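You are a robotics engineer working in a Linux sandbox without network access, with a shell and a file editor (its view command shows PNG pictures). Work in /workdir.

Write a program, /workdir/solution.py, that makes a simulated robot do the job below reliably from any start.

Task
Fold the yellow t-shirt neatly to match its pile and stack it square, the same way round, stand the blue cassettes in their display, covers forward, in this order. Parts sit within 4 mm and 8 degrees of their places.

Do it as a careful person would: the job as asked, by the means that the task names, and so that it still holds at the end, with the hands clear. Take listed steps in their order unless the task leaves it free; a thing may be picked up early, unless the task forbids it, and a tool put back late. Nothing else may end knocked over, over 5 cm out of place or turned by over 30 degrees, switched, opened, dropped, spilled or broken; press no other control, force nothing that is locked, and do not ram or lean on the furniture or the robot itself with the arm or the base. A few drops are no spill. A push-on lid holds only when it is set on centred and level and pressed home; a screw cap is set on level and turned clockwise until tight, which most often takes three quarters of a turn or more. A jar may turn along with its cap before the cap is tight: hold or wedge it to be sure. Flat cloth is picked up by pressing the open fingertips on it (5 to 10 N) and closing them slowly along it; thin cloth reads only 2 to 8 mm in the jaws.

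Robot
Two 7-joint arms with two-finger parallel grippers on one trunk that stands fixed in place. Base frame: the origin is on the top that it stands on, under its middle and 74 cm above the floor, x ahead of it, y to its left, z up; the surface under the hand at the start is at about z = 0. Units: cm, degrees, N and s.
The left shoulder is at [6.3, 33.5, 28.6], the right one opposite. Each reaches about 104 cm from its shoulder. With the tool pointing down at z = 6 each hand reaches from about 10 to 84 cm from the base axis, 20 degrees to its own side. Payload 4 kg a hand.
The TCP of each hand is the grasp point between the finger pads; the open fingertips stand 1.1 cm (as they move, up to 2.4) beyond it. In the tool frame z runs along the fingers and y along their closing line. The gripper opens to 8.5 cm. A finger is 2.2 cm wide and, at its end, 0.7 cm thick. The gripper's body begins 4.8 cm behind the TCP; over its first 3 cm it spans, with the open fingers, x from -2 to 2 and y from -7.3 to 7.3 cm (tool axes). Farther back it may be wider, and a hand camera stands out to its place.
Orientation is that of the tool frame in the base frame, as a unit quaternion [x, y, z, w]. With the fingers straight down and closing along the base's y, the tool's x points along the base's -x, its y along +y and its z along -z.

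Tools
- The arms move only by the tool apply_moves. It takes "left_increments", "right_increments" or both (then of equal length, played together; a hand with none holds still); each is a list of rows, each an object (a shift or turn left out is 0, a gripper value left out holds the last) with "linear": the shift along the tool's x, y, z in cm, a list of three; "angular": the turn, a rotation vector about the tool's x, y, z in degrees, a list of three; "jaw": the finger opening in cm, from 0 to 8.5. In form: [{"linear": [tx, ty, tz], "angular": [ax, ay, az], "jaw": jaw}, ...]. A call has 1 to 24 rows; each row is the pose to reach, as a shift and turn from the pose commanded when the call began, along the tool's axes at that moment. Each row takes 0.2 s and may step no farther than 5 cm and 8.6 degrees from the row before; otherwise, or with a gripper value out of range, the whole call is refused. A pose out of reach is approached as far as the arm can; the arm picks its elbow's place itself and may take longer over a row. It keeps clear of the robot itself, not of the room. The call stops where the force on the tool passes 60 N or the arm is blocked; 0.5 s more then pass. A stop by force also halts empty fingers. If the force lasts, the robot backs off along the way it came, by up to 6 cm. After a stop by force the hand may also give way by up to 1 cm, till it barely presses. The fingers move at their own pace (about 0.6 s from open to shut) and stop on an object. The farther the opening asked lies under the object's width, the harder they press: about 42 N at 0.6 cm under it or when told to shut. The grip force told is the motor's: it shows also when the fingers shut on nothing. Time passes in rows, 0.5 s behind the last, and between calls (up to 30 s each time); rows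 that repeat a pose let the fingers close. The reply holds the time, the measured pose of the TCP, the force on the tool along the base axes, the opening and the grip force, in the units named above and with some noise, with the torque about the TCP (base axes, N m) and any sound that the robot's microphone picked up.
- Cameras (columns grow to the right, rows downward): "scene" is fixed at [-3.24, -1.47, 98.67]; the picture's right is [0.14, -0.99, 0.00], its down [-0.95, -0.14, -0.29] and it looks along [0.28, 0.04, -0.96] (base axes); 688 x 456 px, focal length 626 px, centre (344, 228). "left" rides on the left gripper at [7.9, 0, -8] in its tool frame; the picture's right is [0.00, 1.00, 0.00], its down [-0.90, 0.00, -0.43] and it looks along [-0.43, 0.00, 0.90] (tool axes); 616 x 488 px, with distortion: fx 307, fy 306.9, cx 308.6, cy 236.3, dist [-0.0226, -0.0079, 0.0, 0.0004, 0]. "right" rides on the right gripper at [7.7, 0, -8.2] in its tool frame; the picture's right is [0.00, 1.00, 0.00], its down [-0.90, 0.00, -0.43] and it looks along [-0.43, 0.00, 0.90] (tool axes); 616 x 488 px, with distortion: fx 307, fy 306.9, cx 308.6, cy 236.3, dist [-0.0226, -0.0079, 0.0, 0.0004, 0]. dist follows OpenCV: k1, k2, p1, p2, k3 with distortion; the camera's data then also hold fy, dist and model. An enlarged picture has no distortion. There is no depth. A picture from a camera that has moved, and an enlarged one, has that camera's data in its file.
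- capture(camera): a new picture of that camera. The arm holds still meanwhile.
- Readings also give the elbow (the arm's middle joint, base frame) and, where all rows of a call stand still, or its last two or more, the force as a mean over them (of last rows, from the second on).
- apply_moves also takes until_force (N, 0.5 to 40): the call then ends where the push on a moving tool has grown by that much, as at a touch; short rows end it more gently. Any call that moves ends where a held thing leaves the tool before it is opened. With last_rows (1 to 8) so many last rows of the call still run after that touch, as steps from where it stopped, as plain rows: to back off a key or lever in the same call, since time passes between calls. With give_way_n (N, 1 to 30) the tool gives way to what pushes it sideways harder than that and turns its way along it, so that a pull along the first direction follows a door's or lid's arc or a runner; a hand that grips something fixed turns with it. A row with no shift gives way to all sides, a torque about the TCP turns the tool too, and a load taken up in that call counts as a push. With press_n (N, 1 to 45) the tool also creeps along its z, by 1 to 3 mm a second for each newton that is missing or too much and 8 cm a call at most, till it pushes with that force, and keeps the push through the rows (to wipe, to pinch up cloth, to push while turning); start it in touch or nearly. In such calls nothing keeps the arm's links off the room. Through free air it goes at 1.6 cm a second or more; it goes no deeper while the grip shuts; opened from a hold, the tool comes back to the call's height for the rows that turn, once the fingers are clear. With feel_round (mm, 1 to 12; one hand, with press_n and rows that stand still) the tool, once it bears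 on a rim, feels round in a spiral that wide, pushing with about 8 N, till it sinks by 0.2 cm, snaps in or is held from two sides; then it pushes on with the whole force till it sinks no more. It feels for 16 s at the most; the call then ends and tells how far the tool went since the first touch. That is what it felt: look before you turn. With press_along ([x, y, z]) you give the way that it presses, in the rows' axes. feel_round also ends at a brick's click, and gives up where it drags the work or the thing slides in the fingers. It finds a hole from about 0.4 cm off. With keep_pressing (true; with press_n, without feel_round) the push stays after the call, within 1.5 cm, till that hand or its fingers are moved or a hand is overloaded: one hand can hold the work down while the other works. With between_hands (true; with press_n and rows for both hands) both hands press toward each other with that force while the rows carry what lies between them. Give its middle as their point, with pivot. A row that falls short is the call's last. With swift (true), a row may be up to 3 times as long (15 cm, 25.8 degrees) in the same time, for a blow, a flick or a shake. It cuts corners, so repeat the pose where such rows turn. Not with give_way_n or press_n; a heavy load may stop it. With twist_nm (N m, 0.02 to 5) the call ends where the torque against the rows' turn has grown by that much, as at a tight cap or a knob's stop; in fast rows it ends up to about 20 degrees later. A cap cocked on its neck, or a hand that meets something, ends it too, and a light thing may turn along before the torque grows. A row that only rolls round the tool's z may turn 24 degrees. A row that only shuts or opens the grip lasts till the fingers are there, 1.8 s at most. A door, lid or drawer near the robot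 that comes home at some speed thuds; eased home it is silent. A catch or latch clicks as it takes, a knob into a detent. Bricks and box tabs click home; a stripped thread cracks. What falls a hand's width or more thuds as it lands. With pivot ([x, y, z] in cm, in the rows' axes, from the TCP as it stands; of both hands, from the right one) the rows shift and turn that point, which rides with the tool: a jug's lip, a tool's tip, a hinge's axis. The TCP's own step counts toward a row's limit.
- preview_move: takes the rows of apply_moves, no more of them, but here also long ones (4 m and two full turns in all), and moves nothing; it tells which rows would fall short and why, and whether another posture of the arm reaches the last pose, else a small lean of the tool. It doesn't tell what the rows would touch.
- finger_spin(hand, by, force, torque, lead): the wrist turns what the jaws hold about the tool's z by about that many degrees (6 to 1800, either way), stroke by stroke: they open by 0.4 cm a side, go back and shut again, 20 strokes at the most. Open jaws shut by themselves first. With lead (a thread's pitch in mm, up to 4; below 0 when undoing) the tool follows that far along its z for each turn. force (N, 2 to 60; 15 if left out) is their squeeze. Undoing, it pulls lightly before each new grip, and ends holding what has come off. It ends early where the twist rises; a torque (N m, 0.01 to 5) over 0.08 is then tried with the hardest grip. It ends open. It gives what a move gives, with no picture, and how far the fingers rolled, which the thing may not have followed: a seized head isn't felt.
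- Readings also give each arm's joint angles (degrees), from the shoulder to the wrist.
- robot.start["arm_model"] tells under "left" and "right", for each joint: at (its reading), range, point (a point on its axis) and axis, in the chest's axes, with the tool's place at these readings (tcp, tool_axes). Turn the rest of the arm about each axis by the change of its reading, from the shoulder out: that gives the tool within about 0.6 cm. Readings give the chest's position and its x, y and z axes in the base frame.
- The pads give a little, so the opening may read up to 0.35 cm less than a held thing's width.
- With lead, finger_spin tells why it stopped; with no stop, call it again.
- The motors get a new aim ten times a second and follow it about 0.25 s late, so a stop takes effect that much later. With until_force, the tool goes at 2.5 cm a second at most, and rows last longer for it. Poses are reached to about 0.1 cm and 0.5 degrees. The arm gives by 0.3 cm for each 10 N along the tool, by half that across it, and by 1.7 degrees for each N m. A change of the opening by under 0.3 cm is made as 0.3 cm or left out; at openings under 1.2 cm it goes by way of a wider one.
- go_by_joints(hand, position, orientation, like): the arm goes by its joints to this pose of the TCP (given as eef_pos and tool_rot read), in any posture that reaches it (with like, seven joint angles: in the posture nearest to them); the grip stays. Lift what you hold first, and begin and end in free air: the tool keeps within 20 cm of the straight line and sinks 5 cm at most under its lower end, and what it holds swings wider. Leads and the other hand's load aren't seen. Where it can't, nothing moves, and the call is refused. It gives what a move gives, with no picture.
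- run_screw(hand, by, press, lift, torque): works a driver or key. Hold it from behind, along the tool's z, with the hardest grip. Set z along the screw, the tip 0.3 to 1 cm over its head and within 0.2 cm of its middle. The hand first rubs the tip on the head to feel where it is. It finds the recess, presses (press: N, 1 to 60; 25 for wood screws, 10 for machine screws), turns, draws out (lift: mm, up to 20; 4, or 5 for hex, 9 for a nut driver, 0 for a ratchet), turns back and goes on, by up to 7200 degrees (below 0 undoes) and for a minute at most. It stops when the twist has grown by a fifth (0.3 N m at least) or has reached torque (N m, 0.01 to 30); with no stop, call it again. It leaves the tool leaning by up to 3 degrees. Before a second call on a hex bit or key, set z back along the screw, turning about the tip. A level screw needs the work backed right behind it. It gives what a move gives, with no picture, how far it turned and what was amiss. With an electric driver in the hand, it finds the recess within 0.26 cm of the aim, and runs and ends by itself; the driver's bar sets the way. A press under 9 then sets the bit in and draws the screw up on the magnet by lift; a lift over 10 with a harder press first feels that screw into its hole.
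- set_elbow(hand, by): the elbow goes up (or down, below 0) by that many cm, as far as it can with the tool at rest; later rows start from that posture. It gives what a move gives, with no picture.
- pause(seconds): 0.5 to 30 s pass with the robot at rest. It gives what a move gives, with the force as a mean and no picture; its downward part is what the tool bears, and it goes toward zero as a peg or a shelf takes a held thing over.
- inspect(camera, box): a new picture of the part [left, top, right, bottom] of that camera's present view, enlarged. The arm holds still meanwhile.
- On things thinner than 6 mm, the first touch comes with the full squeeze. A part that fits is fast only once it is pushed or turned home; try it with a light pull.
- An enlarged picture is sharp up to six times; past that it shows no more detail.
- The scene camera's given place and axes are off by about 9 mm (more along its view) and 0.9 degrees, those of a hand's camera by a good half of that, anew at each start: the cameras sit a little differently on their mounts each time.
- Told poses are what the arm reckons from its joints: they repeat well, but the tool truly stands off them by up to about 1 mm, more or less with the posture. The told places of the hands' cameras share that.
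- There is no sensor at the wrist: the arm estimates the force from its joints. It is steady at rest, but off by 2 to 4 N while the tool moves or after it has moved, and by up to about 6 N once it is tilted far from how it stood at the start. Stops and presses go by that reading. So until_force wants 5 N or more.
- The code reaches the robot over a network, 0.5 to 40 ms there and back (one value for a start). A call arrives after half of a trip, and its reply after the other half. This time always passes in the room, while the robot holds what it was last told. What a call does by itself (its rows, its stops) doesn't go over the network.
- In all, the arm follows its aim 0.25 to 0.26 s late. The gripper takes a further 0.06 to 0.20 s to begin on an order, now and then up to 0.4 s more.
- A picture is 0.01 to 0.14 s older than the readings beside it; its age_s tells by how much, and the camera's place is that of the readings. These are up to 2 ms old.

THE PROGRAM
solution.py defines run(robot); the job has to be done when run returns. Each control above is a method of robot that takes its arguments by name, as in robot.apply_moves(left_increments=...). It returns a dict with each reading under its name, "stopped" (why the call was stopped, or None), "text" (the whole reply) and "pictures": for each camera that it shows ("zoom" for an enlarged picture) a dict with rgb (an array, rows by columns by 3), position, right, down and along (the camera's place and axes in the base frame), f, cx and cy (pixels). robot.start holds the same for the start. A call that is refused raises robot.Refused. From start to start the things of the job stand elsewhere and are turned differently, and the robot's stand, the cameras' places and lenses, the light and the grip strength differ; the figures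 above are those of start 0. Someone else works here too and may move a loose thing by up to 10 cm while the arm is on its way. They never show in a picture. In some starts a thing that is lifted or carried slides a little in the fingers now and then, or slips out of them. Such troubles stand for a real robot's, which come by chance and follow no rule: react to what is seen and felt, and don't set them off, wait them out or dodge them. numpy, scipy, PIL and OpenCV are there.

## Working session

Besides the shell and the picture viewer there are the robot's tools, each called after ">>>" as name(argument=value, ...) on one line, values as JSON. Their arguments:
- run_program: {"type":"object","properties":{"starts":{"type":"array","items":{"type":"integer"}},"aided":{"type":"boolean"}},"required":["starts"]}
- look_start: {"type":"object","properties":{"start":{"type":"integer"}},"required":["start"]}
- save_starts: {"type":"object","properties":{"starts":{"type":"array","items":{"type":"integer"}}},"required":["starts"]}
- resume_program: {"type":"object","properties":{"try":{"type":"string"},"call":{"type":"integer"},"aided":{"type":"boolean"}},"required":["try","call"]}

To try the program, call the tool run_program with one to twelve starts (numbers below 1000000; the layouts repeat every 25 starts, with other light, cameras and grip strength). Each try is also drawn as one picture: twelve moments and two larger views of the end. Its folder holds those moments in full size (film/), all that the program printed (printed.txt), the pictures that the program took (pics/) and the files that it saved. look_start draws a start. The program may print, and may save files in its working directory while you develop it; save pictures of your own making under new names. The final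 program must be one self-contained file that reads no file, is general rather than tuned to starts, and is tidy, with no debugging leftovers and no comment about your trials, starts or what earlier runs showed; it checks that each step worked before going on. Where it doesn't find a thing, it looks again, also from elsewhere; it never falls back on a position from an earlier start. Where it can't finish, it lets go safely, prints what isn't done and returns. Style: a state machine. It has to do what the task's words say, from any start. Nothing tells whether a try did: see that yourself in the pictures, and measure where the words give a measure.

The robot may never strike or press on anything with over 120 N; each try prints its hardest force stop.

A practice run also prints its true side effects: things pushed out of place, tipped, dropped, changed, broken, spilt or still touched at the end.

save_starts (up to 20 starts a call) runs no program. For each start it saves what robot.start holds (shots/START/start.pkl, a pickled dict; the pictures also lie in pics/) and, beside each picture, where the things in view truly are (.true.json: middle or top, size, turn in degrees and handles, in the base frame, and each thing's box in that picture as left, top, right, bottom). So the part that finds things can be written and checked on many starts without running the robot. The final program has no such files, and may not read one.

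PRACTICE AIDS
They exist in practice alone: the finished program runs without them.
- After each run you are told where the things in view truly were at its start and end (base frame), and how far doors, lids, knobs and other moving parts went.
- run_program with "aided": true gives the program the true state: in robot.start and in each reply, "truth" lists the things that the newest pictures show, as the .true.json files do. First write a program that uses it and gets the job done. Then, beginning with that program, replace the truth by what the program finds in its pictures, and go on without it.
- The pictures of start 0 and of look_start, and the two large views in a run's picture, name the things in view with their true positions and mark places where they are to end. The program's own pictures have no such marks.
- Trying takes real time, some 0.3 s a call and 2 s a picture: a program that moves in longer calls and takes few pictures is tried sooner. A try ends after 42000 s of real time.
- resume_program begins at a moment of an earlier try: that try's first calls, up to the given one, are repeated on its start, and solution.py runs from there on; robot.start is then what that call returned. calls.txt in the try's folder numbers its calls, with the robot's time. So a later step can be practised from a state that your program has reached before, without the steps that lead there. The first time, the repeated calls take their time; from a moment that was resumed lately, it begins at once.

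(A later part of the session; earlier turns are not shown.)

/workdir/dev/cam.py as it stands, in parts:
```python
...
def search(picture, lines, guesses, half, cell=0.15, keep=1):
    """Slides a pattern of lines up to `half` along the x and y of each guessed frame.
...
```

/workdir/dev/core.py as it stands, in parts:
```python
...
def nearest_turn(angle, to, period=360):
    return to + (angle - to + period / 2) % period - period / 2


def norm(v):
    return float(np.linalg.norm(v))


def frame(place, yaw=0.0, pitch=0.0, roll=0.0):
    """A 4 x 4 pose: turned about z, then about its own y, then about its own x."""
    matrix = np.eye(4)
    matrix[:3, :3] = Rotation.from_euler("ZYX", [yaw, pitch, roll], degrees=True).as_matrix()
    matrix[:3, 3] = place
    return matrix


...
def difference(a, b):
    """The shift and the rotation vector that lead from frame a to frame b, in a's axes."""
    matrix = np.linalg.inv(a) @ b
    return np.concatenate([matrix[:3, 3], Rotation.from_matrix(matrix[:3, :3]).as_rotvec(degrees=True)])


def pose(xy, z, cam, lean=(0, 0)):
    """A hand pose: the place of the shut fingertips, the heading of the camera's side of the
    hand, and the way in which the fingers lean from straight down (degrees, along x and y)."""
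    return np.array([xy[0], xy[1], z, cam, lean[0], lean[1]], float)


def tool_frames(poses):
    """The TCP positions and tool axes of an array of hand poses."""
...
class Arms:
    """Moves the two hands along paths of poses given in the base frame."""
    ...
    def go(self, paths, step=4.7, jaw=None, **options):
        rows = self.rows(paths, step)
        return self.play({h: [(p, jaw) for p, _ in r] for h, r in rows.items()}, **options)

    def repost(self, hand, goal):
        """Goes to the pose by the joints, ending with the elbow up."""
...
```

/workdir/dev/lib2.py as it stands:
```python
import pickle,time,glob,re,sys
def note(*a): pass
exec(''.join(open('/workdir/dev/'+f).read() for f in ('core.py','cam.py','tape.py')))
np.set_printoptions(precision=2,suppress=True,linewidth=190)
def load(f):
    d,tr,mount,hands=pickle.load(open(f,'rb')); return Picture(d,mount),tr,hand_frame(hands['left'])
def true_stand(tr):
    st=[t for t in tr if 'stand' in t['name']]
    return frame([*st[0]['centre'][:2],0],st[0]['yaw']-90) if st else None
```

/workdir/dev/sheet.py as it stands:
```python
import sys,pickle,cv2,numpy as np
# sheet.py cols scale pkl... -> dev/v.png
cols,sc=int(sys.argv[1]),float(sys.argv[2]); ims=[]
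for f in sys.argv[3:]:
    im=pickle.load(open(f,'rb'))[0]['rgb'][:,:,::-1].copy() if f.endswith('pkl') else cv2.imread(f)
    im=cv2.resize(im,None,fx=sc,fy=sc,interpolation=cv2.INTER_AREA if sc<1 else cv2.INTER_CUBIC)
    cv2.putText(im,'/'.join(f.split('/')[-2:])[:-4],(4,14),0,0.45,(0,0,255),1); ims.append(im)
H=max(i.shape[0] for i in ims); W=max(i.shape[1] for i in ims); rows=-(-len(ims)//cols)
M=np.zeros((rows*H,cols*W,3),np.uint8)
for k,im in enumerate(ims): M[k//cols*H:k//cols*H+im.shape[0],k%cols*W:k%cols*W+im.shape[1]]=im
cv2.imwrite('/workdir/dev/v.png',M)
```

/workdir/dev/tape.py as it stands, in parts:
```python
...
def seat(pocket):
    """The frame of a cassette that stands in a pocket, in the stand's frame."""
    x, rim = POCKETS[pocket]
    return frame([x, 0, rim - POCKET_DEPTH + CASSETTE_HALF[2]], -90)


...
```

```bash
cd /workdir; for s in 16 21; do echo "== $s"; grep -n -B3 -A1 "EARLY" runs/013_start$s/log.txt | grep -v "push on a moving" | grep -B3 -A1 -i "short\|reach\|block" | head -24 | cut -c1-330; done
```

```text
== 16
318-  . t 139.5 real 737 l [40.2, -27.1, 5.0, 7.7, -0.1, -0.4] w3.45  
319-  . t 140.8 real 744 l [40.2, -27.1, 5.0, 7.7, -0.1, -0.4] w1.68  
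320-STATE insert_cassette
321:  . t 143.9 real 763 l [16.0, -25.1, 17.1, -68.2, -0.2, -0.0] w1.68  EARLY left hand out of reach, approached as far as the arm can: row 13 (row 13: the arm would meet the other arm; short by 1.6 cm and 5.0 degrees)
322-TROUBLE a hand fell short of its goal
323-STATE put_down
--
353-  . t 164.7 real 863 l [37.2, -0.1, 4.2, -0.1, 0.3, 0.1] w3.4  
354-  . t 166.0 real 870 l [37.2, -0.1, 4.2, -0.1, 0.3, 0.1] w1.73  
355-STATE insert_cassette
356:  . t 169.1 real 888 l [13.3, -23.6, 17.1, -77.2, 0.3, -0.4] w1.68  EARLY left hand out of reach, approached as far as the arm can: row 13 (row 13: the arm would meet the other arm; short by 1.7 cm and 4.0 degrees)
357-TROUBLE a hand fell short of its goal
358-STATE put_down
--
387-  . t 189.7 real 988 l [37.0, 0.1, 4.2, -0.2, 0.2, -0.1] w3.4  
388-  . t 191.3 real 996 l [37.0, 0.1, 4.2, -0.2, 0.2, -0.0] w1.68  
389-STATE insert_cassette
390:  . t 194.4 real 1016 l [13.3, -23.7, 17.1, -77.2, -0.1, -0.3] w1.68  EARLY left hand out of reach, approached as far as the arm can: row 13 (row 13: the arm would meet the other arm; short by 1.7 cm and 4.0 degrees)
391-TROUBLE a hand fell short of its goal
392-STATE put_down
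--
423-  . t 215.4 real 1121 l [37.1, 0.2, 4.1, -0.1, -0.2, 0.1] w3.4  
424-  . t 217.2 real 1130 l [37.0, 0.2, 4.1, -0.1, -0.2, 0.1] w1.68  
425-STATE insert_cassette
== 21
309-far 0.38 False [  -0.06    0.16    0.1    -0.     -0.   -178.37]
310-survey [0, 1, 2] [array([ 13.23, -22.92,   4.6 , -83.22])]
311-STATE take_cassette
312:  . t 134.5 real 706 l [14.4, -22.2, 15.7, -83.4, 0.1, -0.7] w3.37  EARLY left hand out of reach, approached as far as the arm can: row 6 (row 6: the arm would meet the other arm; short by 4.3 cm and 1.0 degrees)
313-TROUBLE a hand fell short of its goal
--
331-far 0.58 True [ -0.01  -0.01   0.     0.     0.   177.78]
332-survey [0, 1, 2] [array([ 14.04, -22.34,   4.46, -83.07])]
333-STATE take_cassette
334:  . t 139.8 real 730 l [14.6, -22.0, 15.0, -83.9, 0.0, -0.2] w3.4  EARLY left hand out of reach, approached as far as the arm can: row 5 (row 5: the arm would meet the other arm; short by 3.6 cm and 1.0 degrees)
335-TROUBLE a hand fell short of its goal
--
354-far 0.46 False [   0.     -0.     -0.     -0.     -0.   -179.29]
355-survey [0, 1, 2] [array([ 13.97, -24.57,   3.54, -83.2 ])]
356-STATE take_cassette
357:  . t 145.3 real 756 l [14.9, -23.7, 15.8, -83.7, 0.3, -0.6] w3.4  EARLY left hand out of reach, approached as far as the arm can: row 5 (row 5: the arm would meet the other arm; short by 1.7 cm and 1.0 degrees)
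358-TROUBLE a hand fell short of its goal
--
378-far 0.46 False [  -0.      0.05    0.     -0.     -0.   -176.33]
379-survey [0, 1, 2] [array([ 14.02, -22.37,   4.46, -83.5 ])]
380-STATE take_cassette
381:  . t 150.9 real 780 l [14.6, -22.1, 14.9, -84.0, -0.2, -0.4] w3.43  EARLY left hand out of reach, approached as far as the arm can: row 5 (row 5: the arm would meet the other arm; short by 3.5 cm and 1.0 degrees)
382-TROUBLE a hand fell short of its goal
--
```

```bash
cd /workdir; for s in 22 24; do echo "== $s"; grep -v "^  \. \|  pic" runs/013_start$s/log.txt | cut -c1-130 | grep -v "^far\|^stand\|^empty\|^spine" | head -120; done
```

```text
== 22
STATE prepare
calibrated 7 0.8297474275023387 [ 0.17 -0.48 -0.11 -0.69  0.39 -0.1 ] [ 22.75 -19.61   0.     0.     0.    -1.57]
STATE survey_cassettes
survey [] [array([ 39.82, -22.21,   3.89,  -0.6 ]), array([ 39.66, -26.62,   3.87,  -2.57]), array([ 39.51, -17.81,   4.68,  -1.52
STATE take_cassette
STATE insert_cassette
held [-0.09  0.05 -0.56 -0.   -0.1  -0.08]
held [-0.06  0.11 -0.57  0.   -0.15 -0.11]
aim (-0.13, 0) off [ 0.28  0.08  2.    0.44  0.24 -0.07]
held [-0.07  0.08 -0.56  0.    0.55 -0.02]
down [-0.22  0.25  1.62  0.08  0.8   0.53]
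held [ 0.14  0.08 -0.54  0.    1.82  0.06]
held [-0.06  0.09 -0.57  0.    0.59  0.11]
aim (-0.2, -0.08) off [-0.07  0.03  2.1  -0.24  0.09  0.02]
held [-0.17  0.1  -0.45 -0.   10.33 -0.02]
down [-0.27 -0.06  0.88  0.1   9.76 -0.19]
held [-0.15  0.12 -0.46 -0.   10.3  -0.02]
held [-0.14  0.1  -0.43  0.   10.29  0.03]
aim (-0.2, 0.08) off [-0.13  0.07  2.23 -0.07 -0.09  0.14]
held [-0.24  0.09 -0.34  0.01 20.25  0.05]
down [-0.25  0.04  0.88  0.12  9.94 -0.19]
held [-0.25  0.09 -0.32 -0.   20.31 -0.01]
held [-0.29  0.09 -0.32 -0.01 20.29 -0.05]
aim (0, 0) off [-0.06  0.1   2.1   0.14 -0.01  0.25]
held [-0.28  0.07 -0.22 -0.02 29.76 -0.08]
down [-0.09  0.    1.12 -0.07  9.73  0.01]
held [-0.28  0.08 -0.25 -0.03 29.45 -0.12]
held [-0.32  0.09 -0.24 -0.02 29.5  -0.09]
aim (-0.3, 0) off [-0.09  0.06  2.16 -0.02 -0.05 -0.09]
held [-0.32  0.09 -0.07 -0.08 39.09 -0.22]
down [-0.35  0.03  1.17 -0.07  9.51 -0.17]
held [-0.33  0.09 -0.08 -0.06 39.24 -0.16]
held [-0.29  0.09 -0.09 -0.07 39.11 -0.19]
aim (0.1, 0) off [-0.06  0.13  2.18 -0.09 -0.01 -0.14]
held [-0.31  0.09 -0.08 -0.06 39.53 -0.16]
down [ 0.01 -0.03  0.12  0.05  0.28 -0.04]
STATE survey_cassettes
survey [0] [array([ 39.81, -22.19,   4.  ,  -0.57]), array([ 39.66, -26.62,   3.96,  -2.66]), array([ 39.51, -17.81,   4.77,  -1.5
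STATE take_cassette
STATE insert_cassette
held [ 0.18  0.13 -0.59 -0.    1.03  0.18]
held [-0.01  0.08 -0.63  0.   -0.25  0.15]
aim (-0.13, 0) off [-0.02  0.03  2.13  0.37  0.08 -0.  ]
held [-0.02  0.08 -0.6   0.    0.6   0.16]
down [-0.07 -0.    0.04  0.08  0.84  0.38]
STATE survey_cassettes
survey [0, 1] [array([ 39.83, -22.23,   4.04,  -0.52]), array([ 39.68, -26.66,   4.01,  -2.6 ])]
STATE take_cassette
STATE insert_cassette
held [ 0.06  0.08 -0.65 -0.   -0.04  0.24]
held [ 0.04  0.09 -0.65 -0.   -0.01  0.19]
aim (-0.13, 0) off [ 0.08  0.08  2.12 -0.35 -0.24  0.07]
held [-0.07  0.08 -0.58  0.    9.82  0.  ]
down [-0.26 -0.02  0.95 -0.13  9.98 -0.39]
held [-0.06  0.1  -0.58  0.    9.84  0.05]
held [-0.09  0.08 -0.6   0.01  9.76  0.09]
aim (-0.2, -0.08) off [0.04 0.09 2.11 0.07 0.12 0.02]
held [-0.12  0.1  -0.51  0.01 12.93  0.08]
down [-0.3  -0.01  1.59  0.11  3.19  0.07]
held [-0.1   0.13 -0.55  0.01 12.94  0.07]
held [-0.1   0.08 -0.53  0.01 12.91  0.09]
aim (-0.2, 0.08) off [-0.04  0.01  2.15 -0.04 -0.02  0.08]
held [-0.28  0.08 -0.27  0.01 25.75  0.04]
down [-0.39  0.04  1.    0.07 12.84  0.  ]
held [-0.31  0.09 -0.28  0.03 25.64  0.11]
held [-0.17  0.09 -0.43 -0.01 22.88 -0.06]
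aim (0, 0) off [ 0.05  0.08  2.07 -0.12  0.1  -0.04]
held [-0.29  0.07 -0.29  0.   32.72  0.01]
down [-0.12  0.    1.06 -0.16  9.8  -0.09]
held [-0.27  0.05 -0.27 -0.01 32.81 -0.04]
held [-0.25  0.09 -0.27 -0.02 32.81 -0.06]
aim (-0.3, 0) off [ 0.04  0.05  2.32 -0.02 -0.13 -0.14]
held [-0.25  0.11 -0.26 -0.02 33.58 -0.06]
down [-0.28  0.02  1.72 -0.19  0.55 -0.08]
held [-0.29  0.1  -0.27 -0.01 33.67 -0.03]
held [-0.27  0.07 -0.25 -0.03 33.71 -0.1 ]
aim (0.1, 0) off [-0.07  0.11  2.14 -0.17 -0.02  0.27]
held [-0.3   0.08 -0.25 -0.05 33.85 -0.19]
down [ 0.01  0.01  0.11  0.21  0.24 -0.12]
STATE survey_cassettes
survey [0, 1, 2] [array([ 39.67, -26.67,   3.75,  -2.7 ])]
STATE take_cassette
STATE insert_cassette
held [-0.01  0.1  -0.97  0.    0.19  0.26]
held [ 0.    0.11 -0.97  0.    0.18  0.09]
aim (-0.13, 0) off [-0.06 -0.08  2.04  0.42 -0.32  0.02]
held [-0.04  0.07 -0.97  0.01  1.08  0.18]
down [-0.01 -0.13  1.59 -0.32  0.75  0.51]
held [-0.01  0.11 -0.95  0.    1.03  0.23]
held [-0.01  0.1  -0.96  0.    1.08  0.25]
aim (-0.2, -0.08) off [-0.03  0.05  2.06  0.14 -0.22  0.03]
held [-0.11  0.08 -0.93  0.01  4.7   0.18]
down [-0.25 -0.05  1.66  0.02  3.57  0.23]
held [-0.1   0.09 -0.92  0.01  4.87  0.17]
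held [-0.09  0.08 -0.95  0.01  4.81  0.17]
aim (-0.2, 0.08) off [-0.03  0.05  2.1  -0.27 -0.43  0.28]
held [-0.28  0.06 -0.79  0.01 14.65  0.08]
down [-0.37  0.02  0.84 -0.2   9.94 -0.39]
held [-0.25  0.06 -0.79  0.01 14.65  0.05]
held [-0.25  0.07 -0.79  0.   14.63  0.04]
aim (0, 0) off [ 0.01  0.06  2.13 -0.19 -0.12 -0.07]
held [-0.38  0.1  -0.64  0.   24.54  0.  ]
down [-0.17  0.07  0.95 -0.04  9.84 -0.24]
held [-0.41  0.1  -0.65 -0.   24.54 -0.01]
held [-0.41  0.08 -0.64 -0.01 24.56 -0.06]
aim (-0.3, 0) off [-0.04  0.1   2.12  0.24 -0.01  0.07]
held [-0.5   0.09 -0.47 -0.01 34.24 -0.03]
down [-0.45 -0.01  1.08  0.05  9.57  0.21]
held [-0.51  0.07 -0.48 -0.03 34.34 -0.1 ]
held [-0.48  0.12 -0.48 -0.04 34.35 -0.13]
aim (0.1, 0) off [ 0.01  0.05  2.2  -0.13  0.05  0.04]
held [-0.51  0.08 -0.44 -0.02 35.03 -0.08]
down [ 0.1  -0.01  1.73  0.05  0.65 -0.06]
TROUBLE the cassette does not go into its pocket
STATE put_down
STATE survey_cassettes
survey [0, 1, 2] [array([36.94,  0.22,  3.4 ,  0.64])]
STATE take_cassette
STATE insert_cassette
held [ 0.18  0.1  -0.8   0.    0.4   0.18]
== 24
STATE prepare
calibrated 7 0.7792329279700655 [ 0.14 -0.44  0.05 -0.59  0.42 -0.05] [ 20.04 -20.28   0.     0.     0.     0.14]
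STATE survey_cassettes
survey [] [array([ 36.65, -17.99,   4.89,   0.01]), array([ 36.66, -13.67,   4.93,  -0.54]), array([ 37.1 , -22.37,   4.11,   1.15
STATE take_cassette
STATE insert_cassette
held [ 0.18  0.04 -0.5  -0.    0.46  0.21]
held [ 0.04  0.04 -0.54 -0.01 -0.73  0.23]
aim (-0.13, 0) off [ 0.09 -0.02  2.07  0.36 -0.17 -0.08]
held [ 0.01  0.05 -0.6  -0.   -0.65  0.15]
down [-0.16  0.09  1.66 -0.16  0.16  0.28]
held [ 0.02  0.07 -0.56 -0.   -0.6   0.25]
TROUBLE the cassette is not rightly in the fingers
STATE put_down
STATE survey_cassettes
survey [] [array([ 37.13, -22.41,   3.99,   1.24]), array([ 37.11, -26.84,   3.98,  -0.95]), array([ 36.69, -18.03,   4.76,   0.54
STATE take_cassette
STATE insert_cassette
held [ 0.07  0.06 -0.69  0.   -0.29  0.05]
held [ 0.06  0.07 -0.7  -0.   -0.35  0.09]
aim (-0.13, 0) off [-0.02  0.01  2.17  0.45 -0.   -0.19]
held [ 0.06  0.05 -0.71 -0.    0.27  0.26]
down [-0.03  0.03  0.04  0.08  0.52  0.62]
STATE survey_cassettes
survey [0] [array([ 37.11, -26.85,   4.02,  -0.97]), array([ 37.12, -22.43,   4.03,   1.24])]
STATE take_cassette
STATE insert_cassette
held [ 0.06  0.04 -0.59 -0.   -0.23  0.16]
held [ 0.09  0.04 -0.61 -0.01 -0.15  0.27]
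aim (-0.13, 0) off [-0.1   0.07  2.06 -0.13 -0.01 -0.15]
held [ 0.04  0.05 -0.58 -0.    1.66  0.4 ]
down [-0.22 -0.03  1.63  0.    1.99  0.15]
held [ 0.05  0.02 -0.56  0.01  1.73  0.39]
held [ 0.04  0.04 -0.54 -0.    1.56  0.38]
aim (-0.2, -0.08) off [ 0.04  0.01  2.14 -0.33 -0.09 -0.3 ]
held [ 0.01  0.07 -0.55  0.01  3.34  0.36]
down [-0.24 -0.08  1.68 -0.22  1.48 -0.36]
held [ 0.02  0.04 -0.56  0.    3.3   0.46]
held [ 0.03  0.04 -0.58  0.    3.35  0.36]
aim (-0.2, 0.08) off [0.08 0.01 2.17 0.21 0.41 0.03]
held [ 0.01  0.04 -0.56  0.01  3.53  0.35]
down [-0.15  0.15  1.66  0.33  0.29  0.28]
held [ 0.01  0.04 -0.56  0.    3.55  0.42]
held [-0.01  0.07 -0.54  0.01  3.51  0.42]
aim (0, 0) off [-0.07  0.04  2.17 -0.09  0.09 -0.14]
held [-0.03  0.04 -0.56  0.    4.24  0.49]
down [-0.05 -0.12  1.65  0.09  0.59 -0.18]
held [-0.03  0.02 -0.55  0.    4.15  0.38]
held [-0.02  0.05 -0.54  0.    4.14  0.43]
aim (-0.3, 0) off [ 0.01  0.06  2.09  0.1  -0.15 -0.07]
held [ 0.15  0.05 -0.53  0.02  6.64  0.62]
down [-0.17  0.04  1.67  0.02  2.92  0.29]
held [ 0.01  0.06 -0.55  0.03  5.33  0.53]
held [ 0.01  0.05 -0.54  0.01  5.37  0.54]
aim (0.1, 0) off [-0.04 -0.01  2.09 -0.13 -0.24 -0.22]
held [-0.01  0.04 -0.53  0.01  4.84  0.48]
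down [ 0.09  0.02  1.46  0.18 -0.83 -0.18]
TROUBLE the cassette does not go into its pocket
STATE put_down
TROUBLE a hand fell short of its goal
```

```bash
cd /workdir; cat > dev/t20.py <<'E'
exec(open('/workdir/dev/lib2.py').read())
d=pickle.load(open(sorted(glob.glob('runs/013_start24/*insert*.pkl'))[2],'rb'))
for t in d[1]: print(t)
E
python3 dev/t20.py | cut -c1-420; grep -h calibrated runs/013_start*/log.txt
```

```text
{'name': 'yellow kids t-shirt', 'centre': [28.7, 19.1, 3.2], 'corners': [[38.8, 14.0, 0.4], [23.9, 30.8, 0.8], [18.9, 23.5, 0.2], [35.8, 9.1, 0.4]], 'top_z': 11.1, 'own_corners': [[36.6, 19.5, 0.1], [29.4, 18.6, 0.1], [23.8, 28.9, 0.1], [34.2, 11.4, 0.1]], 'lies_open': 0.2, 'neck': [20.3, 21.3, 0.5]}
{'name': 'stepped cassette stand', 'centre': [20.0, -20.3, 4.4], 'size': [12.8, 16.8, 7.0], 'yaw': 90.0, 'tilt': 0, 'foot_top_z': [0.9, 7.9]}
{'name': 'blue album cassette', 'centre': [37.0, -27.0, 4.4], 'size': [10.9, 1.7, 7.0], 'yaw': 179.0, 'tilt': 0, 'foot_top_z': [0.9, 7.9]}
{'name': 'blue album cassette', 'centre': [37.0, -22.6, 4.4], 'size': [10.9, 1.7, 7.0], 'yaw': -179.0, 'tilt': 0, 'foot_top_z': [0.9, 7.9]}
{'name': 'blue album cassette', 'centre': [37.0, -18.2, 4.4], 'size': [10.9, 1.7, 7.0], 'yaw': 180.0, 'tilt': 0, 'foot_top_z': [0.9, 7.9]}
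{'name': 'blue album cassette', 'centre': [26.3, -20.1, 6.7], 'size': [10.9, 1.7, 7.0], 'yaw': 90.0, 'tilt': 1, 'foot_top_z': [3.1, 10.2]}
{'name': 'white tape board', 'centre': [27.2, -20.3, 0.5], 'size': [18.0, 33.0, 0.9], 'yaw': 90.0, 'tilt': 0, 'foot_top_z': [0.0, 0.9]}
{'name': 'pink polishing cloth', 'centre': [13.8, -53.6, 1.8], 'corners': [[23.6, -52.1, 0.1], [11.9, -42.1, 1.6], [4.8, -47.8, 0.1], [14.8, -64.8, 0.1]], 'top_z': 5.7, 'own_corners': [[14.8, -64.8, 0.1], [13.1, -55.4, 0.1], [4.8, -47.8, 0.1], [23.6, -52.1, 0.1]], 'lies_open': 0.32}
calibrated 7 0.9436619718309859 [-0.03  0.19  0.31 -0.45 -0.34  0.2 ] [ 24.51 -19.19   0.     0.     0.    -1.53]
calibrated 7 0.9826007326007326 [ 0.11 -0.32 -0.6   0.09 -0.03  0.23] [ 24.36 -21.92   0.     0.     0.     7.51]
calibrated 7 0.967741935483871 [-0.03 -0.01  0.48  0.01  1.02  0.49] [ 22.43 -23.25   0.     0.     0.     8.73]
calibrated 7 0.9417293233082706 [ 0.84 -0.1  -0.25 -0.44  0.2  -0.05] [ 22.44 -20.89   0.     0.     0.     0.95]
calibrated 7 0.9454713493530499 [-0.09 -0.75 -0.83 -0.05 -0.27  0.12] [ 24.64 -18.88   0.     0.     0.     2.3 ]
calibrated 7 0.9726526891522334 [-0.15  0.8  -1.42  0.05 -0.3   0.19] [ 22.39 -22.21   0.     0.     0.     6.75]
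calibrated 7 0.8297474275023387 [ 0.17 -0.48 -0.11 -0.69  0.39 -0.1 ] [ 22.75 -19.61   0.     0.     0.    -1.57]
calibrated 7 0.7792329279700655 [ 0.14 -0.44  0.05 -0.59  0.42 -0.05] [ 20.04 -20.28   0.     0.     0.     0.14]
```

```bash
cd /workdir; cat > dev/t20.py <<'E'
exec(open('/workdir/dev/lib2.py').read())
for s in (14,15,16,17,19,21,22,24):
    L=open(f'runs/013_start{s}/log.txt').read().split('\n'); pic=None; out=[]
    for l in L:
        if l.startswith('  pic'): pic=l.split()[1]
        if l.startswith('aim'): aim=l[4:l.index('off')]
        if l.startswith('down'):
            est=np.array([float(x) for x in l[l.index('[')+1:-1].split()])
            d,tr,m,h=pickle.load(open(f'runs/013_start{s}/{pic}.pkl','rb'))
            st=true_stand(tr); hp=h['left']
            c=min([t for t in tr if 'album' in t['name']],key=lambda t:norm(np.array(t['centre'][:2])-hp[:2]))
            best=min([difference(st@seat(k),frame(c['centre'],nearest_turn(c['yaw'],-90,180))) for k in range(4)],key=lambda v:abs(v[1]))
            print(s,aim,'est',est[[0,1,2,4,5]],'true',best[[0,1,2,5]],'err',(est-best)[:3])
E
python3 dev/t20.py | cut -c1-160
```

```text
14 (-0.13, 0)  est [-0.1   0.09  0.03 -0.11  0.23] true [-0.02  0.    0.    1.  ] err [-0.08  0.09  0.03]
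14 (-0.13, 0)  est [-0.11 -0.    0.04 -0.07 -0.28] true [-0.07 -0.   -0.01 -0.  ] err [-0.04  0.    0.05]
14 (-0.13, 0)  est [-0.19  0.04  0.01 -0.09  0.15] true [-0.02 -0.1  -0.02  1.  ] err [-0.17  0.14  0.03]
14 (-0.13, 0)  est [-0.07  0.03 -0.01 -0.06 -0.14] true [ 0.02 -0.   -0.03 -0.  ] err [-0.09  0.03  0.02]
15 (-0.13, 0)  est [-0.08  0.02  0.05  0.16  0.14] true [ 0.06 -0.15  0.   -0.  ] err [-0.14  0.17  0.05]
15 (-0.13, 0)  est [-0.18 -0.05  1.55  1.78 -0.01] true [-0.13 -0.16  1.49 -1.  ] err [-0.05  0.11  0.06]
15 (-0.2, -0.08)  est [-0.21 -0.08  1.6   0.46  0.21] true [-0.13 -0.16  1.59 -0.  ] err [-0.08  0.08  0.01]
15 (-0.2, 0.08)  est [-0.19  0.07  0.02  0.14 -0.18] true [-0.1   0.04 -0.01 -1.  ] err [-0.09  0.03  0.03]
15 (-0.13, 0)  est [-0.12  0.    0.04  0.12  0.25] true [-0.11 -0.11 -0.02 -0.  ] err [-0.01  0.11  0.06]
15 (-0.13, 0)  est [-0.13 -0.03  0.01  0.18 -0.08] true [-0.1  -0.15 -0.03 -0.  ] err [-0.03  0.12  0.04]
16 (-0.13, 0)  est [-0.09  0.02  0.05  0.01  0.35] true [-0.02 -0.02  0.   -0.  ] err [-0.07  0.04  0.05]
16 (-0.13, 0)  est [-0.24 -0.05  1.53  1.12  0.07] true [-0.3  -0.13  1.49 -0.  ] err [0.06 0.08 0.04]
16 (-0.2, -0.08)  est [-0.12 -0.06  1.49  3.38 -0.05] true [-0.2  -0.15  1.49 -0.  ] err [0.08 0.09 0.  ]
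16 (-0.2, 0.08)  est [-0.29 -0.02  1.54  1.01 -0.05] true [-0.3  -0.13  1.49 -1.  ] err [0.01 0.11 0.05]
16 (0, 0)  est [ 0.07 -0.05  0.03 -0.08 -0.03] true [ 0.02 -0.08 -0.01 -0.  ] err [0.05 0.03 0.04]
16 (-0.13, 0)  est [-0.18 -0.02  1.55  0.92  0.12] true [-0.25 -0.09  1.48 -0.  ] err [0.07 0.07 0.07]
16 (-0.2, -0.08)  est [-0.17 -0.1   1.62  2.17  0.27] true [-0.15 -0.1   1.58 -0.  ] err [-0.02  0.    0.04]
16 (-0.2, 0.08)  est [-0.3   0.11  1.54  2.11 -0.37] true [-0.34 -0.07  1.48 -0.  ] err [0.04 0.18 0.06]
16 (0, 0)  est [ 0.04  0.05  0.01 -0.12  0.31] true [-0.03 -0.02 -0.02 -0.  ] err [0.07 0.07 0.03]
16 (-0.13, 0)  est [-0.24  0.    1.53  0.83  0.59] true [-0.29 -0.03  1.47 -0.  ] err [0.05 0.03 0.06]
17 (-0.13, 0)  est [-0.11 -0.01  0.01  0.37  0.08] true [-0.09 -0.1   0.   -0.  ] err [-0.02  0.09  0.01]
17 (-0.13, 0)  est [-0.13 -0.06  0.02  0.25  0.34] true [-0.16  0.   -0.01 -0.  ] err [ 0.03 -0.06  0.03]
17 (-0.13, 0)  est [-0.19 -0.05  1.6   0.55 -0.37] true [-0.24  0.    1.58 -1.  ] err [ 0.05 -0.05  0.02]
17 (-0.2, -0.08)  est [-0.17 -0.05  0.03  0.    0.01] true [-0.14  0.   -0.02 -0.  ] err [-0.03 -0.05  0.05]
19 (-0.13, 0)  est [-0.16 -0.06  1.55  1.85 -0.04] true [-0.18  0.01  1.5  -0.  ] err [ 0.02 -0.07  0.05]
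19 (-0.2, -0.08)  est [-0.13 -0.06  0.06  0.31  0.03] true [-0.08 -0.09  0.   -0.  ] err [-0.05  0.03  0.06]
19 (-0.13, 0)  est [-0.17 -0.05  0.02  0.23 -0.07] true [-0.13  0.01 -0.01 -0.  ] err [-0.04 -0.06  0.03]
19 (-0.13, 0)  est [-0.2   0.02  1.55  1.76  0.1 ] true [-0.17  0.    1.48 -0.  ] err [-0.03  0.02  0.07]
19 (-0.2, -0.08)  est [-0.25 -0.04  1.63  2.11 -0.16] true [-0.27  0.01  1.58 -0.  ] err [ 0.02 -0.05  0.05]
19 (-0.2, 0.08)  est [-0.2  -0.01  1.59  3.6   0.01] true [-0.17  0.    1.58 -0.  ] err [-0.03 -0.01  0.01]
19 (0, 0)  est [ 0.04 -0.04  0.02  0.13 -0.11] true [ 0.03 -0.   -0.02 -0.  ] err [ 0.01 -0.04  0.04]
19 (-0.13, 0)  est [-0.36  0.01  1.63  0.86 -0.1 ] true [-0.32  0.01  1.57 -0.  ] err [-0.04  0.    0.06]
19 (-0.2, -0.08)  est [-0.28  0.04  1.63  0.12 -0.06] true [-0.22  0.    1.57 -0.  ] err [-0.06  0.04  0.06]
19 (-0.2, 0.08)  est [-0.09  0.08  0.02  0.28 -0.16] true [-0.12  0.1  -0.03 -0.  ] err [ 0.03 -0.02  0.05]
21 (-0.13, 0)  est [ 0.15  0.05  1.41 -4.97  0.7 ] true [ 0.18  0.13  1.4  -0.  ] err [-0.03 -0.08  0.01]
21 (-0.2, -0.08)  est [-0.33 -0.    1.57  2.24 -0.12] true [-0.24 -0.02  1.6  -1.  ] err [-0.09  0.02 -0.03]
21 (-0.2, 0.08)  est [-0.09 -0.01 -0.   -0.12 -0.08] true [ 0.06 -0.06  0.   -1.  ] err [-0.15  0.05 -0.  ]
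21 (-0.13, 0)  est [-0.16  0.05 -0.02 -0.14  0.04] true [-0.04  0.02 -0.01 -0.  ] err [-0.12  0.03 -0.01]
21 (-0.13, 0)  est [-0.12  0.04 -0.01  0.01 -0.18] true [-0.06 -0.01 -0.02 -0.  ] err [-0.06  0.05  0.01]
21 (-0.13, 0)  est [-0.09 -0.02 -0.03 -0.2  -0.05] true [-0.07 -0.04 -0.03 -0.  ] err [-0.02  0.02 -0.  ]
22 (-0.13, 0)  est [-0.22  0.25  1.62  0.8   0.53] true [-0.22  0.1   1.6   1.  ] err [0.   0.15 0.02]
22 (-0.2, -0.08)  est [-0.27 -0.06  0.88  9.76 -0.19] true [-0.32 -0.11  0.8  -0.  ] err [0.05 0.05 0.08]
22 (-0.2, 0.08)  est [-0.25  0.04  0.88  9.94 -0.19] true [-0.22 -0.    0.8  -0.  ] err [-0.03  0.04  0.08]
22 (0, 0)  est [-0.09  0.    1.12  9.73  0.01] true [-0.12 -0.1   1.1  -0.  ] err [0.03 0.1  0.02]
22 (-0.3, 0)  est [-0.35  0.03  1.17  9.51 -0.17] true [-0.42 -0.11  1.1  -0.  ] err [0.07 0.14 0.07]
22 (0.1, 0)  est [ 0.01 -0.03  0.12  0.28 -0.04] true [-0.01 -0.1   0.   -0.  ] err [0.02 0.07 0.12]
22 (-0.13, 0)  est [-0.07 -0.    0.04  0.84  0.38] true [-0.13 -0.1  -0.01 -0.  ] err [0.06 0.1  0.05]
22 (-0.13, 0)  est [-0.26 -0.02  0.95  9.98 -0.39] true [-0.26 -0.1   0.88 -1.  ] err [0.   0.08 0.07]
22 (-0.2, -0.08)  est [-0.3  -0.01  1.59  3.19  0.07] true [-0.36 -0.11  1.48 -0.  ] err [0.06 0.1  0.11]
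22 (-0.2, 0.08)  est [-0.39  0.04  1.   12.84  0.  ] true [-0.36 -0.11  0.78 -0.  ] err [-0.03  0.15  0.22]
22 (0, 0)  est [-0.12  0.    1.06  9.8  -0.09] true [-0.26 -0.1   0.98 -0.  ] err [0.14 0.1  0.08]
22 (-0.3, 0)  est [-0.28  0.02  1.72  0.55 -0.08] true [-0.36 -0.31  1.58 -0.  ] err [0.08 0.33 0.14]
22 (0.1, 0)  est [ 0.01  0.01  0.11  0.24 -0.12] true [-0.06 -0.1  -0.02 -0.  ] err [0.07 0.11 0.13]
22 (-0.13, 0)  est [-0.01 -0.13  1.59  0.75  0.51] true [-0.08 -0.3   1.57 -0.  ] err [0.07 0.17 0.02]
22 (-0.2, -0.08)  est [-0.25 -0.05  1.66  3.57  0.23] true [-0.29 -0.11  1.67 -0.  ] err [ 0.04  0.06 -0.01]
22 (-0.2, 0.08)  est [-0.37  0.02  0.84  9.94 -0.39] true [-0.49 -0.11  0.77 -1.  ] err [0.12 0.13 0.07]
22 (0, 0)  est [-0.17  0.07  0.95  9.84 -0.24] true [-0.29 -0.01  0.87 -0.  ] err [0.12 0.08 0.08]
22 (-0.3, 0)  est [-0.45 -0.01  1.08  9.57  0.21] true [-0.59 -0.11  0.97 -0.  ] err [0.14 0.1  0.11]
22 (0.1, 0)  est [ 0.1  -0.01  1.73  0.65 -0.06] true [-0.08 -0.3   1.57 -0.  ] err [0.18 0.29 0.16]
22 (-0.13, 0)  est [-0.15 -0.01  1.54  2.86  0.01] true [-0.19 -0.1   1.47 -0.  ] err [0.04 0.09 0.07]
22 (-0.2, -0.08)  est [-0.13 -0.18  1.59  0.85 -0.21] true [-0.28 -0.41  1.57 -1.  ] err [0.15 0.23 0.02]
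22 (-0.2, 0.08)  est [-0.3   0.14  0.86 11.79 -0.05] true [-0.59 -0.01  0.77 -1.  ] err [0.29 0.15 0.09]
22 (0, 0)  est [-0.05 -0.    0.03  0.81  0.38] true [-0.19 -0.   -0.03 -0.  ] err [0.14 0.   0.06]
24 (-0.13, 0)  est [-0.16  0.09  1.66  0.16  0.28] true [-0.2  0.   1.7  0. ] err [ 0.04  0.09 -0.04]
24 (-0.13, 0)  est [-0.03  0.03  0.04  0.52  0.62] true [-0.1  0.   0.   0. ] err [0.07 0.03 0.04]
24 (-0.13, 0)  est [-0.22 -0.03  1.63  1.99  0.15] true [-0.3  -0.1   1.59  0.  ] err [0.08 0.07 0.04]
24 (-0.2, -0.08)  est [-0.24 -0.08  1.68  1.48 -0.36] true [-0.4  -0.1   1.69 -1.  ] err [ 0.16  0.02 -0.01]
24 (-0.2, 0.08)  est [-0.15  0.15  1.66  0.29  0.28] true [-0.2   0.    1.69  0.  ] err [ 0.05  0.15 -0.03]
24 (0, 0)  est [-0.05 -0.12  1.65  0.59 -0.18] true [-0.1  -0.2   1.59 -1.  ] err [0.05 0.08 0.06]
24 (-0.3, 0)  est [-0.17  0.04  1.67  2.92  0.29] true [-0.4  -0.1   1.59  0.  ] err [0.23 0.14 0.08]
24 (0.1, 0)  est [ 0.09  0.02  1.46 -0.83 -0.18] true [ 0.   -0.1   1.49 -1.  ] err [ 0.09  0.12 -0.03]
```

```bash
cd /workdir; cat > dev/e7.py <<'E'

import re
def run(robot):
    A=Arms(robot); log=open('log.txt','w')
    A.repost('right',pose((40,-52),28,-30)); A.repost('left',pose((30,10),32,-30))
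    A.go({'left':[pose((24,-20),22,-90)]},jaw=1.7)
    for park in (pose((40,-52),28,-30),pose((14,-68),32,-75)):
        A.go({'right':[park]})
        for lean in (0,-8,-16):
            for z in (10.5,17):
                out=[]
                for y in (-19,-22,-25):
                    for cam in (-81,-99):
                        xs=np.arange(20,8.4,-0.5)
                        tcps,axes=tool_frames([A.at['left']]+[pose((x,y),z,cam,(0,lean)) for x in xs])
                        sh=(tcps[1:]-tcps[0])@axes[0]; tu=Rotation.from_matrix(axes[0].T@axes[1:]).as_rotvec(degrees=True)
                        r=robot.preview_move(left_increments=[dict(linear=s.tolist(),angular=t.tolist()) for s,t in zip(sh,tu)])
                        print(park[:2],lean,z,y,cam,r['text'][:300].replace('\n',' | '),file=log,flush=True)
E
cat dev/core.py dev/e7.py > solution.py
```

```text
(no output)
```

>>> run_program(starts=[24])

```text
start 24: the program ran to its end; ended at 22 s after 77 calls; force stops 0; side effects: none; picture: runs/014_start24/film.png
truly, at the start (base frame, cm): yellow kids t-shirt middle [28.7, 19.1, 3.2], its own corners (two of the hem, then the upper outer ends) [[36.6, 19.5, 0.1], [29.4, 18.6, 0.1], [23.8, 28.9, 0.1], [34.2, 11.4, 0.1]], the middle of its top edge [20.3, 21.3, 0.5], 20% lying open; stepped cassette stand middle [20.0, -20.3, 4.4], turned 90.0 degrees; blue album cassette middle [37.0, -27.0, 4.4], turned 179.0 degrees; blue album cassette middle [37.0, -22.6, 4.4], turned -179.0 degrees; blue album cassette middle [37.0, -18.2, 4.4], turned 180.0 degrees; blue album cassette middle [37.1, -13.8, 4.4], turned 179.0 degrees; white tape board middle [27.2, -20.3, 0.5], turned 90.0 degrees; pink polishing cloth middle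 [13.8, -53.6, 1.8], its own corners [[14.8, -64.8, 0.1], [13.1, -55.4, 0.1], [4.8, -47.8, 0.1], [23.6, -52.1, 0.1]], 32% lying open
truly, at the end (base frame, cm): yellow kids t-shirt middle [28.7, 19.1, 3.2], its own corners (two of the hem, then the upper outer ends) [[36.6, 19.5, 0.1], [29.4, 18.6, 0.1], [23.8, 28.9, 0.1], [34.2, 11.4, 0.1]], the middle of its top edge [20.3, 21.3, 0.5], 20% lying open; stepped cassette stand middle [20.0, -20.3, 4.4], turned 90.0 degrees; blue album cassette middle [37.0, -27.0, 4.4], turned 179.0 degrees; blue album cassette middle [37.0, -22.6, 4.4], turned -179.0 degrees; blue album cassette middle [37.0, -18.2, 4.4], turned 180.0 degrees; blue album cassette middle [37.1, -13.8, 4.4], turned 179.0 degrees; white tape board middle [27.2, -20.3, 0.5], turned 90.0 degrees; pink polishing cloth middle [13.8, -53.6, 1.8], its own corners [[14.8, -64.8, 0.1], [13.1, -55.4, 0.1], [4.8, -47.8, 0.1], [23.6, -52.1, 0.1]], 32% lying open; care kit leaflet middle [-19.5, -42.0, 23.5], turned 90.0 degrees
```

```bash
cd /workdir; head -4 runs/014_start24/log.txt | cut -c1-400; python3 - <<'E'
import re
for l in open('runs/014_start24/log.txt'):
    m=re.search(r'[Rr]ows? (\d+)',l[30:])
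    print(l[:34].strip()[:34].split(' ')[0:7], 20.5-0.5*int(m.group(1)) if m else None) if 0 else None
L=open('runs/014_start24/log.txt').read().strip().split('\n')
for i in range(0,len(L),6):
    o=[]
    for l in L[i:i+6]:
        m=re.search(r'[Rr]ows? (\d+)',l); o.append(20.5-0.5*int(m.group(1)) if m else None)
    print(L[i][:22],o)
E
```

```text
[ 40. -52.] 0 10.5 -19 -81 left hand would fall short: row 20, 21, 22, 23, 24 (row 20: the arm would meet the other arm; short by 0.5 cm and 0.0 degrees; no clear posture reaches the last pose from here; it does with the tool turned by [-15.0, -2.0, 0.0] degrees about the base axes)
[ 40. -52.] 0 10.5 -19 -99 left hand would fall short: row 17, 18, 19, 20, 21, 22, 23, 24 (row 17: the arm would meet the other arm; short by 0.4 cm and 0.0 degrees; no clear posture reaches the last pose from here; it does with the tool turned by [-12.0, -9.0, 0.0] degrees about the base axes)
[ 40. -52.] 0 10.5 -22 -81 left hand would fall short: row 13, 14, 15, 16, 17, 18, 19, 20, 21, 22, 23, 24 (row 13: the arm would meet the other arm; short by 0.6 cm and 0.0 degrees; no clear posture reaches the last pose from here; it does with the tool turned by [-30.0, -5.0, 0.0] degrees about the base axes)
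[ 40. -52.] 0 10.5 -22 -99 left hand would fall short: row 11, 12, 13, 14, 15, 16, 17, 18, 19, 20, 21, 22, 23, 24 (row 11: the arm would meet the other arm; short by 0.8 cm and 0.0 degrees; no clear posture reaches the last pose from here; it does with the tool turned by [-24.0, -18.0, 0.0] degrees about the base axes)
[ 40. -52.] 0 10.5 -19 [10.5, 12.0, 14.0, 15.0, 15.0, 16.5]
[ 40. -52.] 0 17 -19 - [10.0, 13.0, 12.0, 14.0, 14.5, 15.0]
[ 40. -52.] -8 10.5 -1 [None, None, 11.5, 13.0, 14.5, 15.5]
[ 40. -52.] -8 17 -19  [None, 9.5, 10.5, 13.5, 11.5, 14.0]
[ 40. -52.] -16 10.5 - [None, None, 8.5, 11.0, 12.5, 13.5]
[ 40. -52.] -16 17 -19 [None, None, 9.0, 11.5, 11.0, 13.5]
[ 14. -68.] 0 10.5 -19 [9.0, 12.0, 14.0, 15.0, 15.0, 17.0]
[ 14. -68.] 0 17 -19 - [10.5, 13.0, 12.0, 14.5, 13.5, 15.5]
[ 14. -68.] -8 10.5 -1 [None, None, 11.0, 13.0, 14.5, 16.0]
[ 14. -68.] -8 17 -19  [None, None, 11.0, 13.5, 12.0, 14.5]
[ 14. -68.] -16 10.5 - [None, None, 8.5, 10.5, 12.5, 13.5]
[ 14. -68.] -16 17 -19 [None, None, 9.0, 11.0, 11.5, 14.0]
```

```bash
cd /workdir; cat > dev/t20.py <<'E'
exec(open('/workdir/dev/lib2.py').read())
import json
for s in range(25):
    f=glob.glob(f'shots/{s}/pics/*scene*.true.json')[0]; tr=json.load(open(f))
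    tr=tr if isinstance(tr,list) else tr.get('things',tr)
    st=true_stand(tr)
    if st is None: print(s,None); continue
    print(s,difference(np.eye(4),st@seat(3))[[0,1,5]],end='; ')
d=pickle.load(open('shots/0/start.pkl','rb'))
print([j['range'] for j in d['arm_model']['left']['joints']] if 'joints' in d['arm_model']['left'] else d['arm_model']['left'])
E
python3 dev/t20.py | cut -c1-1500; cat dev/mock.py dev/t17.py
```

```text
0 [ 18.4 -18.5 -90. ]; 1 [ 17.11 -19.37 -93.  ]; 2 [ 15.8  -18.78 -92.  ]; 3 [ 15.92 -21.95 -85.  ]; 4 [ 17.72 -21.44 -86.  ]; 5 [ 16.1  -19.89 -91.  ]; 6 [ 17.5  -19.11 -89.  ]; 7 [ 15.96 -20.88 -82.  ]; 8 [ 14.01 -18.57 -93.  ]; 9 [ 15.7  -19.99 -91.  ]; 10 [ 17.   -19.72 -88.  ]; 11 [ 18.43 -21.36 -84.  ]; 12 [ 18.25 -22.37 -83.  ]; 13 [ 16.12 -19.75 -85.  ]; 14 [ 18.3  -18.88 -92.  ]; 15 [ 18.16 -22.78 -82.  ]; 16 [ 16.18 -24.19 -81.  ]; 17 [ 16.1  -20.81 -89.  ]; 18 [ 17.02 -21.95 -85.  ]; 19 [ 18.3  -19.12 -88.  ]; 20 [ 16.33 -18.24 -96.  ]; 21 [ 16.15 -22.97 -83.  ]; 22 [ 16.5  -19.28 -92.  ]; 23 [ 14.6  -19.68 -92.  ]; 24 [ 13.7 -20.3 -90. ]; {'at': [28.06, 26.93, -15.68, 62.5, 7.06, 91.43, 138.07], 'range': [[-175.0, 175.0], [-126.0, 126.0], [-175.0, 175.0], [2.0, 145.0], [-175.0, 175.0], [-117.0, 117.0], [-175.0, 175.0]], 'point': [[6.0, 33.0, -12.83], [6.25, 33.47, 0.0], [14.96, 29.56, 18.76], [22.94, 24.61, 37.6], [38.02, 10.21, 38.19], [45.89, 3.12, 38.46], [45.88, 3.11, 21.71]], 'axis': [[0.0, 0.0, -1.0], [0.4704, 0.8825, 0.0], [0.3996, -0.213, 0.8916], [0.6655, 0.7363, -0.1224], [0.7437, -0.668, 0.0249], [0.6682, 0.7439, 0.0004], [0.0003, 0.0003, -1.0]], 'slides': [False, False, False, False, False, False, False], 'tcp': [45.88, 3.12, 7.51], 'tool_axes': [[-1.0, 0.0, -0.0003], [0.0, 1.0, 0.0003], [0.0003, 0.0003, -1.0]]}
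"""Kinematic stand-in for the robot: follows rows by IK, reports joint limits and clearances."""
import sys; sys.path.insert(0,'/workdir/dev')
import numpy as np, pickle
from scipy.spatial.transform import Rotation as Rot
from kin import Arm
def seg(a,b,r,n=8): return [(a+(b-a)*k/(n-1),r) for k in range(n)]
class Mock:
    class Refused(Exception): pass
    def __init__(s,start=0,verbose=True):
        s.start=pickle.load(open(f'/workdir/shots/{start}/start.pkl','rb'))
        s.arm={h:Arm(h,s.start) for h in('left','right')}; s.q={h:a.at.copy() for h,a in s.arm.items()}
        s.cmd={h:s.arm[h].fk(s.q[h])[:2] for h in s.arm}; s.jaw={h:8.5 for h in s.arm}; s.t=0; s.verbose=verbose; s.n=0; s.bad=[]
    def parts(s,h):
        p,R,P,A=s.arm[h].fk(s.q[h]); T=lambda x,y,z:p+R@np.array([x,y,z]); w=1.5+s.jaw[h]*0.55
        d={'base':seg(P[1]*[1,1,0],P[1],4.7),'upper':seg(P[1],P[3],4.6,12),'fore':seg(P[3],P[5],4.3,10),'wrist':seg(P[5],T(0,0,-11),4.2),
           'vision':seg(T(6,-3,-17),T(6,3,-17),2.5,3),'cam':seg(T(8.3,-1,-9.5),T(8.3,1,-9.5),2.6,2),
           'body':seg(T(0,-w,-6),T(0,w,-6),2.0,4),'fing':seg(T(0,-s.jaw[h]/2-.4,1),T(0,-s.jaw[h]/2-.8,-4),1,3)+seg(T(0,s.jaw[h]/2+.4,1),T(0,s.jaw[h]/2+.8,-4),1,3)}
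        return {k:(np.array([c for c,_ in v]),v[0][1]) for k,v in d.items()}
    def clear(s):
        L,R=s.parts('left'),s.parts('right'); out=[]
        D=lambda a,b:np.linalg.norm(a[0][:,None]-b[0][None],axis=2).min()-a[1]-b[1]
        for a in L:
            for b in R: out.append((D(L[a],R[b]),'L.%s-R.%s'%(a,b)))
        pole=(np.array([[-7,0,z] for z in range(0,80,3)],float),3.0); foot=(np.array([[x,0,z] for x in(-4,0,1) for z in(2,6,9)],float),5.0)
        for n,X in(('L',L),('R',R)):
            for a in('wrist','vision','cam','body','fing'):
                out+=[(D(X[a],X['base']),f'{n}.{a}-base'),(D(X[a],X['upper']),f'{n}.{a}-upper'),(D(X[a],foot),f'{n}.{a}-post')]
                if a!='fing':
                    out.append(((X[a][0][:,2].min()-X[a][1])+(0 if X[a][0][:,0].min()<53 else 50),f'{n}.{a}-table'))
            for a in X: out.append((D(X[a],pole),f'{n}.{a}-pole'))
            if getattr(s,'boxes',None):
                for a in('vision','cam','body','fing'):
                    for nm,(lo,hi) in s.boxes.items():
                        out.append((np.linalg.norm(X[a][0]-np.clip(X[a][0],lo,hi),axis=1).min()-X[a][1],f'{n}.{a}-{nm}'))
        return min(out)
    def reply(s):
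        r={'t':round(s.t,1),'stopped':None,'text':'','pictures':{}}
        for h in s.arm:
            p,R=s.cmd[h]; r[h+'_eef_pos']=p.tolist(); r[h+'_tool_rot']=Rot.from_matrix(R).as_quat().tolist(); r[h+'_ft_force']=[0,0,0]
            r[h+'_grip_width']=max(s.jaw[h],0.4); r[h+'_finger_force']=0; r[h+'_joint angles']=s.q[h].round().tolist()
        return r
    def apply_moves(s,left_increments=None,right_increments=None,**kw):
        rows={h:v for h,v in(('left',left_increments),('right',right_increments)) if v}; c0=dict(s.cmd); n=len(next(iter(rows.values()))); s.n+=1
        assert n<=24 and all(len(v)==n for v in rows.values())
        worst=(99,''); err=(0,'')
        for i in range(n):
            for h,v in rows.items():
                p0,R0=c0[h]; p=p0+R0@np.array(v[i]['linear']); R=R0@Rot.from_rotvec(v[i]['angular'],degrees=True).as_matrix()
                st=np.linalg.norm(p-s.cmd[h][0]); tu=np.degrees(Rot.from_matrix(R@s.cmd[h][1].T).magnitude())
                if not kw.get('swift') and (st>5 or tu>8.6): raise s.Refused(f'{h} row {i} step {st} turn {tu}')
                s.cmd[h]=(p,R); s.jaw[h]=v[i].get('jaw',s.jaw[h]); s.q[h],e=s.arm[h].ik(p,R,s.q[h]); err=max(err,(e,h))
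            worst=min(worst,s.clear())
        s.t+=0.2*n+0.5
        if worst[0]<1.5 or err[0]>0.1: s.bad.append((s.n,worst,err))
        if s.verbose: print('  call %d t %.1f rows %d clear %.1f %s'%(s.n,s.t,n,*worst),'IK ERR %.1f %s'%err if err[0]>0.1 else '',*[f'{h[0]}{s.cmd[h][0].round().astype(int).tolist()} q{s.q[h].round().astype(int).tolist()}' for h in rows])
        return s.reply()
    def go_by_joints(s,hand,position,orientation,like):
        R=Rot.from_quat(orientation).as_matrix(); s.q[hand],e=s.arm[hand].ik(position,R,like,200); s.cmd[hand]=(np.array(position),R); s.t+=5
        if s.verbose: print('  joints',hand,s.q[hand].round(),round(e,2))
        return s.reply()
    def capture(s,camera):
        r=s.reply(); r['pictures']={camera:dict(s.start['pictures'][camera])}; return r
    def pause(s,seconds): s.t+=seconds; r=s.reply(); return r
exec(open('/workdir/dev/lib2.py').read()+open('/workdir/dev/job0.py').read())
from mock import Mock
for c in ((20.3,-18.5),(22.4,-23.2),(24.7,-18.5)):
    m=Mock(0,False); a=Arms(m); a.repost('right',PARKED); a.repost('left',pose((30,10),32,-30)); a.go({'left':[sight(np.array([30,-19,6.]),34,-90)]})
    for aside,d,cam,sl in CALIBRATION_VIEWS:
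        a.go({'left':[sight(np.array([*np.array(c)+aside*unit(cam+90),5.5]),d,cam,sl)]}); print(a.at['left'],'%.1f %s'%m.clear(),end='|')
    print('\n',m.bad)
```

```bash
cd /workdir; sed -n 296,311p runs/013_start21/log.txt | cut -c1-150; ls runs/013_start21/*survey*; python3 dev/sheet.py 2 1.2 $(ls runs/013_start21/*survey*.pkl | sed -n 5,6p)
```

```text
far 0.67 True [  0.12   0.02  -0.01   0.     0.   177.93]
far 0.54 True [-0.27  0.12  0.01  0.    0.   -2.23]
far 0.46 False [   0.     -0.01   -0.     -0.     -0.   -179.09]
  . t 132.1 real 694 l [29.9, -12.6, 28.7, -89.8, 0.1, -8.0] w8.52  
  pic 35_survey_cassettes
far 0.83 True [-0.14  0.15  0.72  0.    0.    0.93]
far 0.83 True [-0.02 -0.16 -0.04  0.    0.    0.89]
far 0.83 True [-0.1   0.13  0.27  0.    0.    0.92]
far 0.83 True [-0.03  0.2   0.71  0.    0.   -2.06]
far 0.88 True [0.03 0.13 0.2  0.   0.   0.78]
far 0.83 True [-0.04  0.27  0.68  0.    0.   -2.1 ]
far 0.83 True [-0.08  0.13  0.72  0.    0.    3.92]
far 0.83 True [-0.11  0.29  0.73  0.    0.   -5.05]
far 0.38 False [  -0.06    0.16    0.1    -0.     -0.   -178.37]
survey [0, 1, 2] [array([ 13.23, -22.92,   4.6 , -83.22])]
STATE take_cassette
runs/013_start21/08_survey_cassettes.pkl
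runs/013_start21/19_survey_cassettes.pkl
runs/013_start21/24_survey_cassettes.pkl
runs/013_start21/29_survey_cassettes.pkl
runs/013_start21/34_survey_cassettes.pkl
runs/013_start21/35_survey_cassettes.pkl
runs/013_start21/36_survey_cassettes.pkl
runs/013_start21/37_survey_cassettes.pkl
runs/013_start21/38_survey_cassettes.pkl
runs/013_start21/39_survey_cassettes.pkl
```

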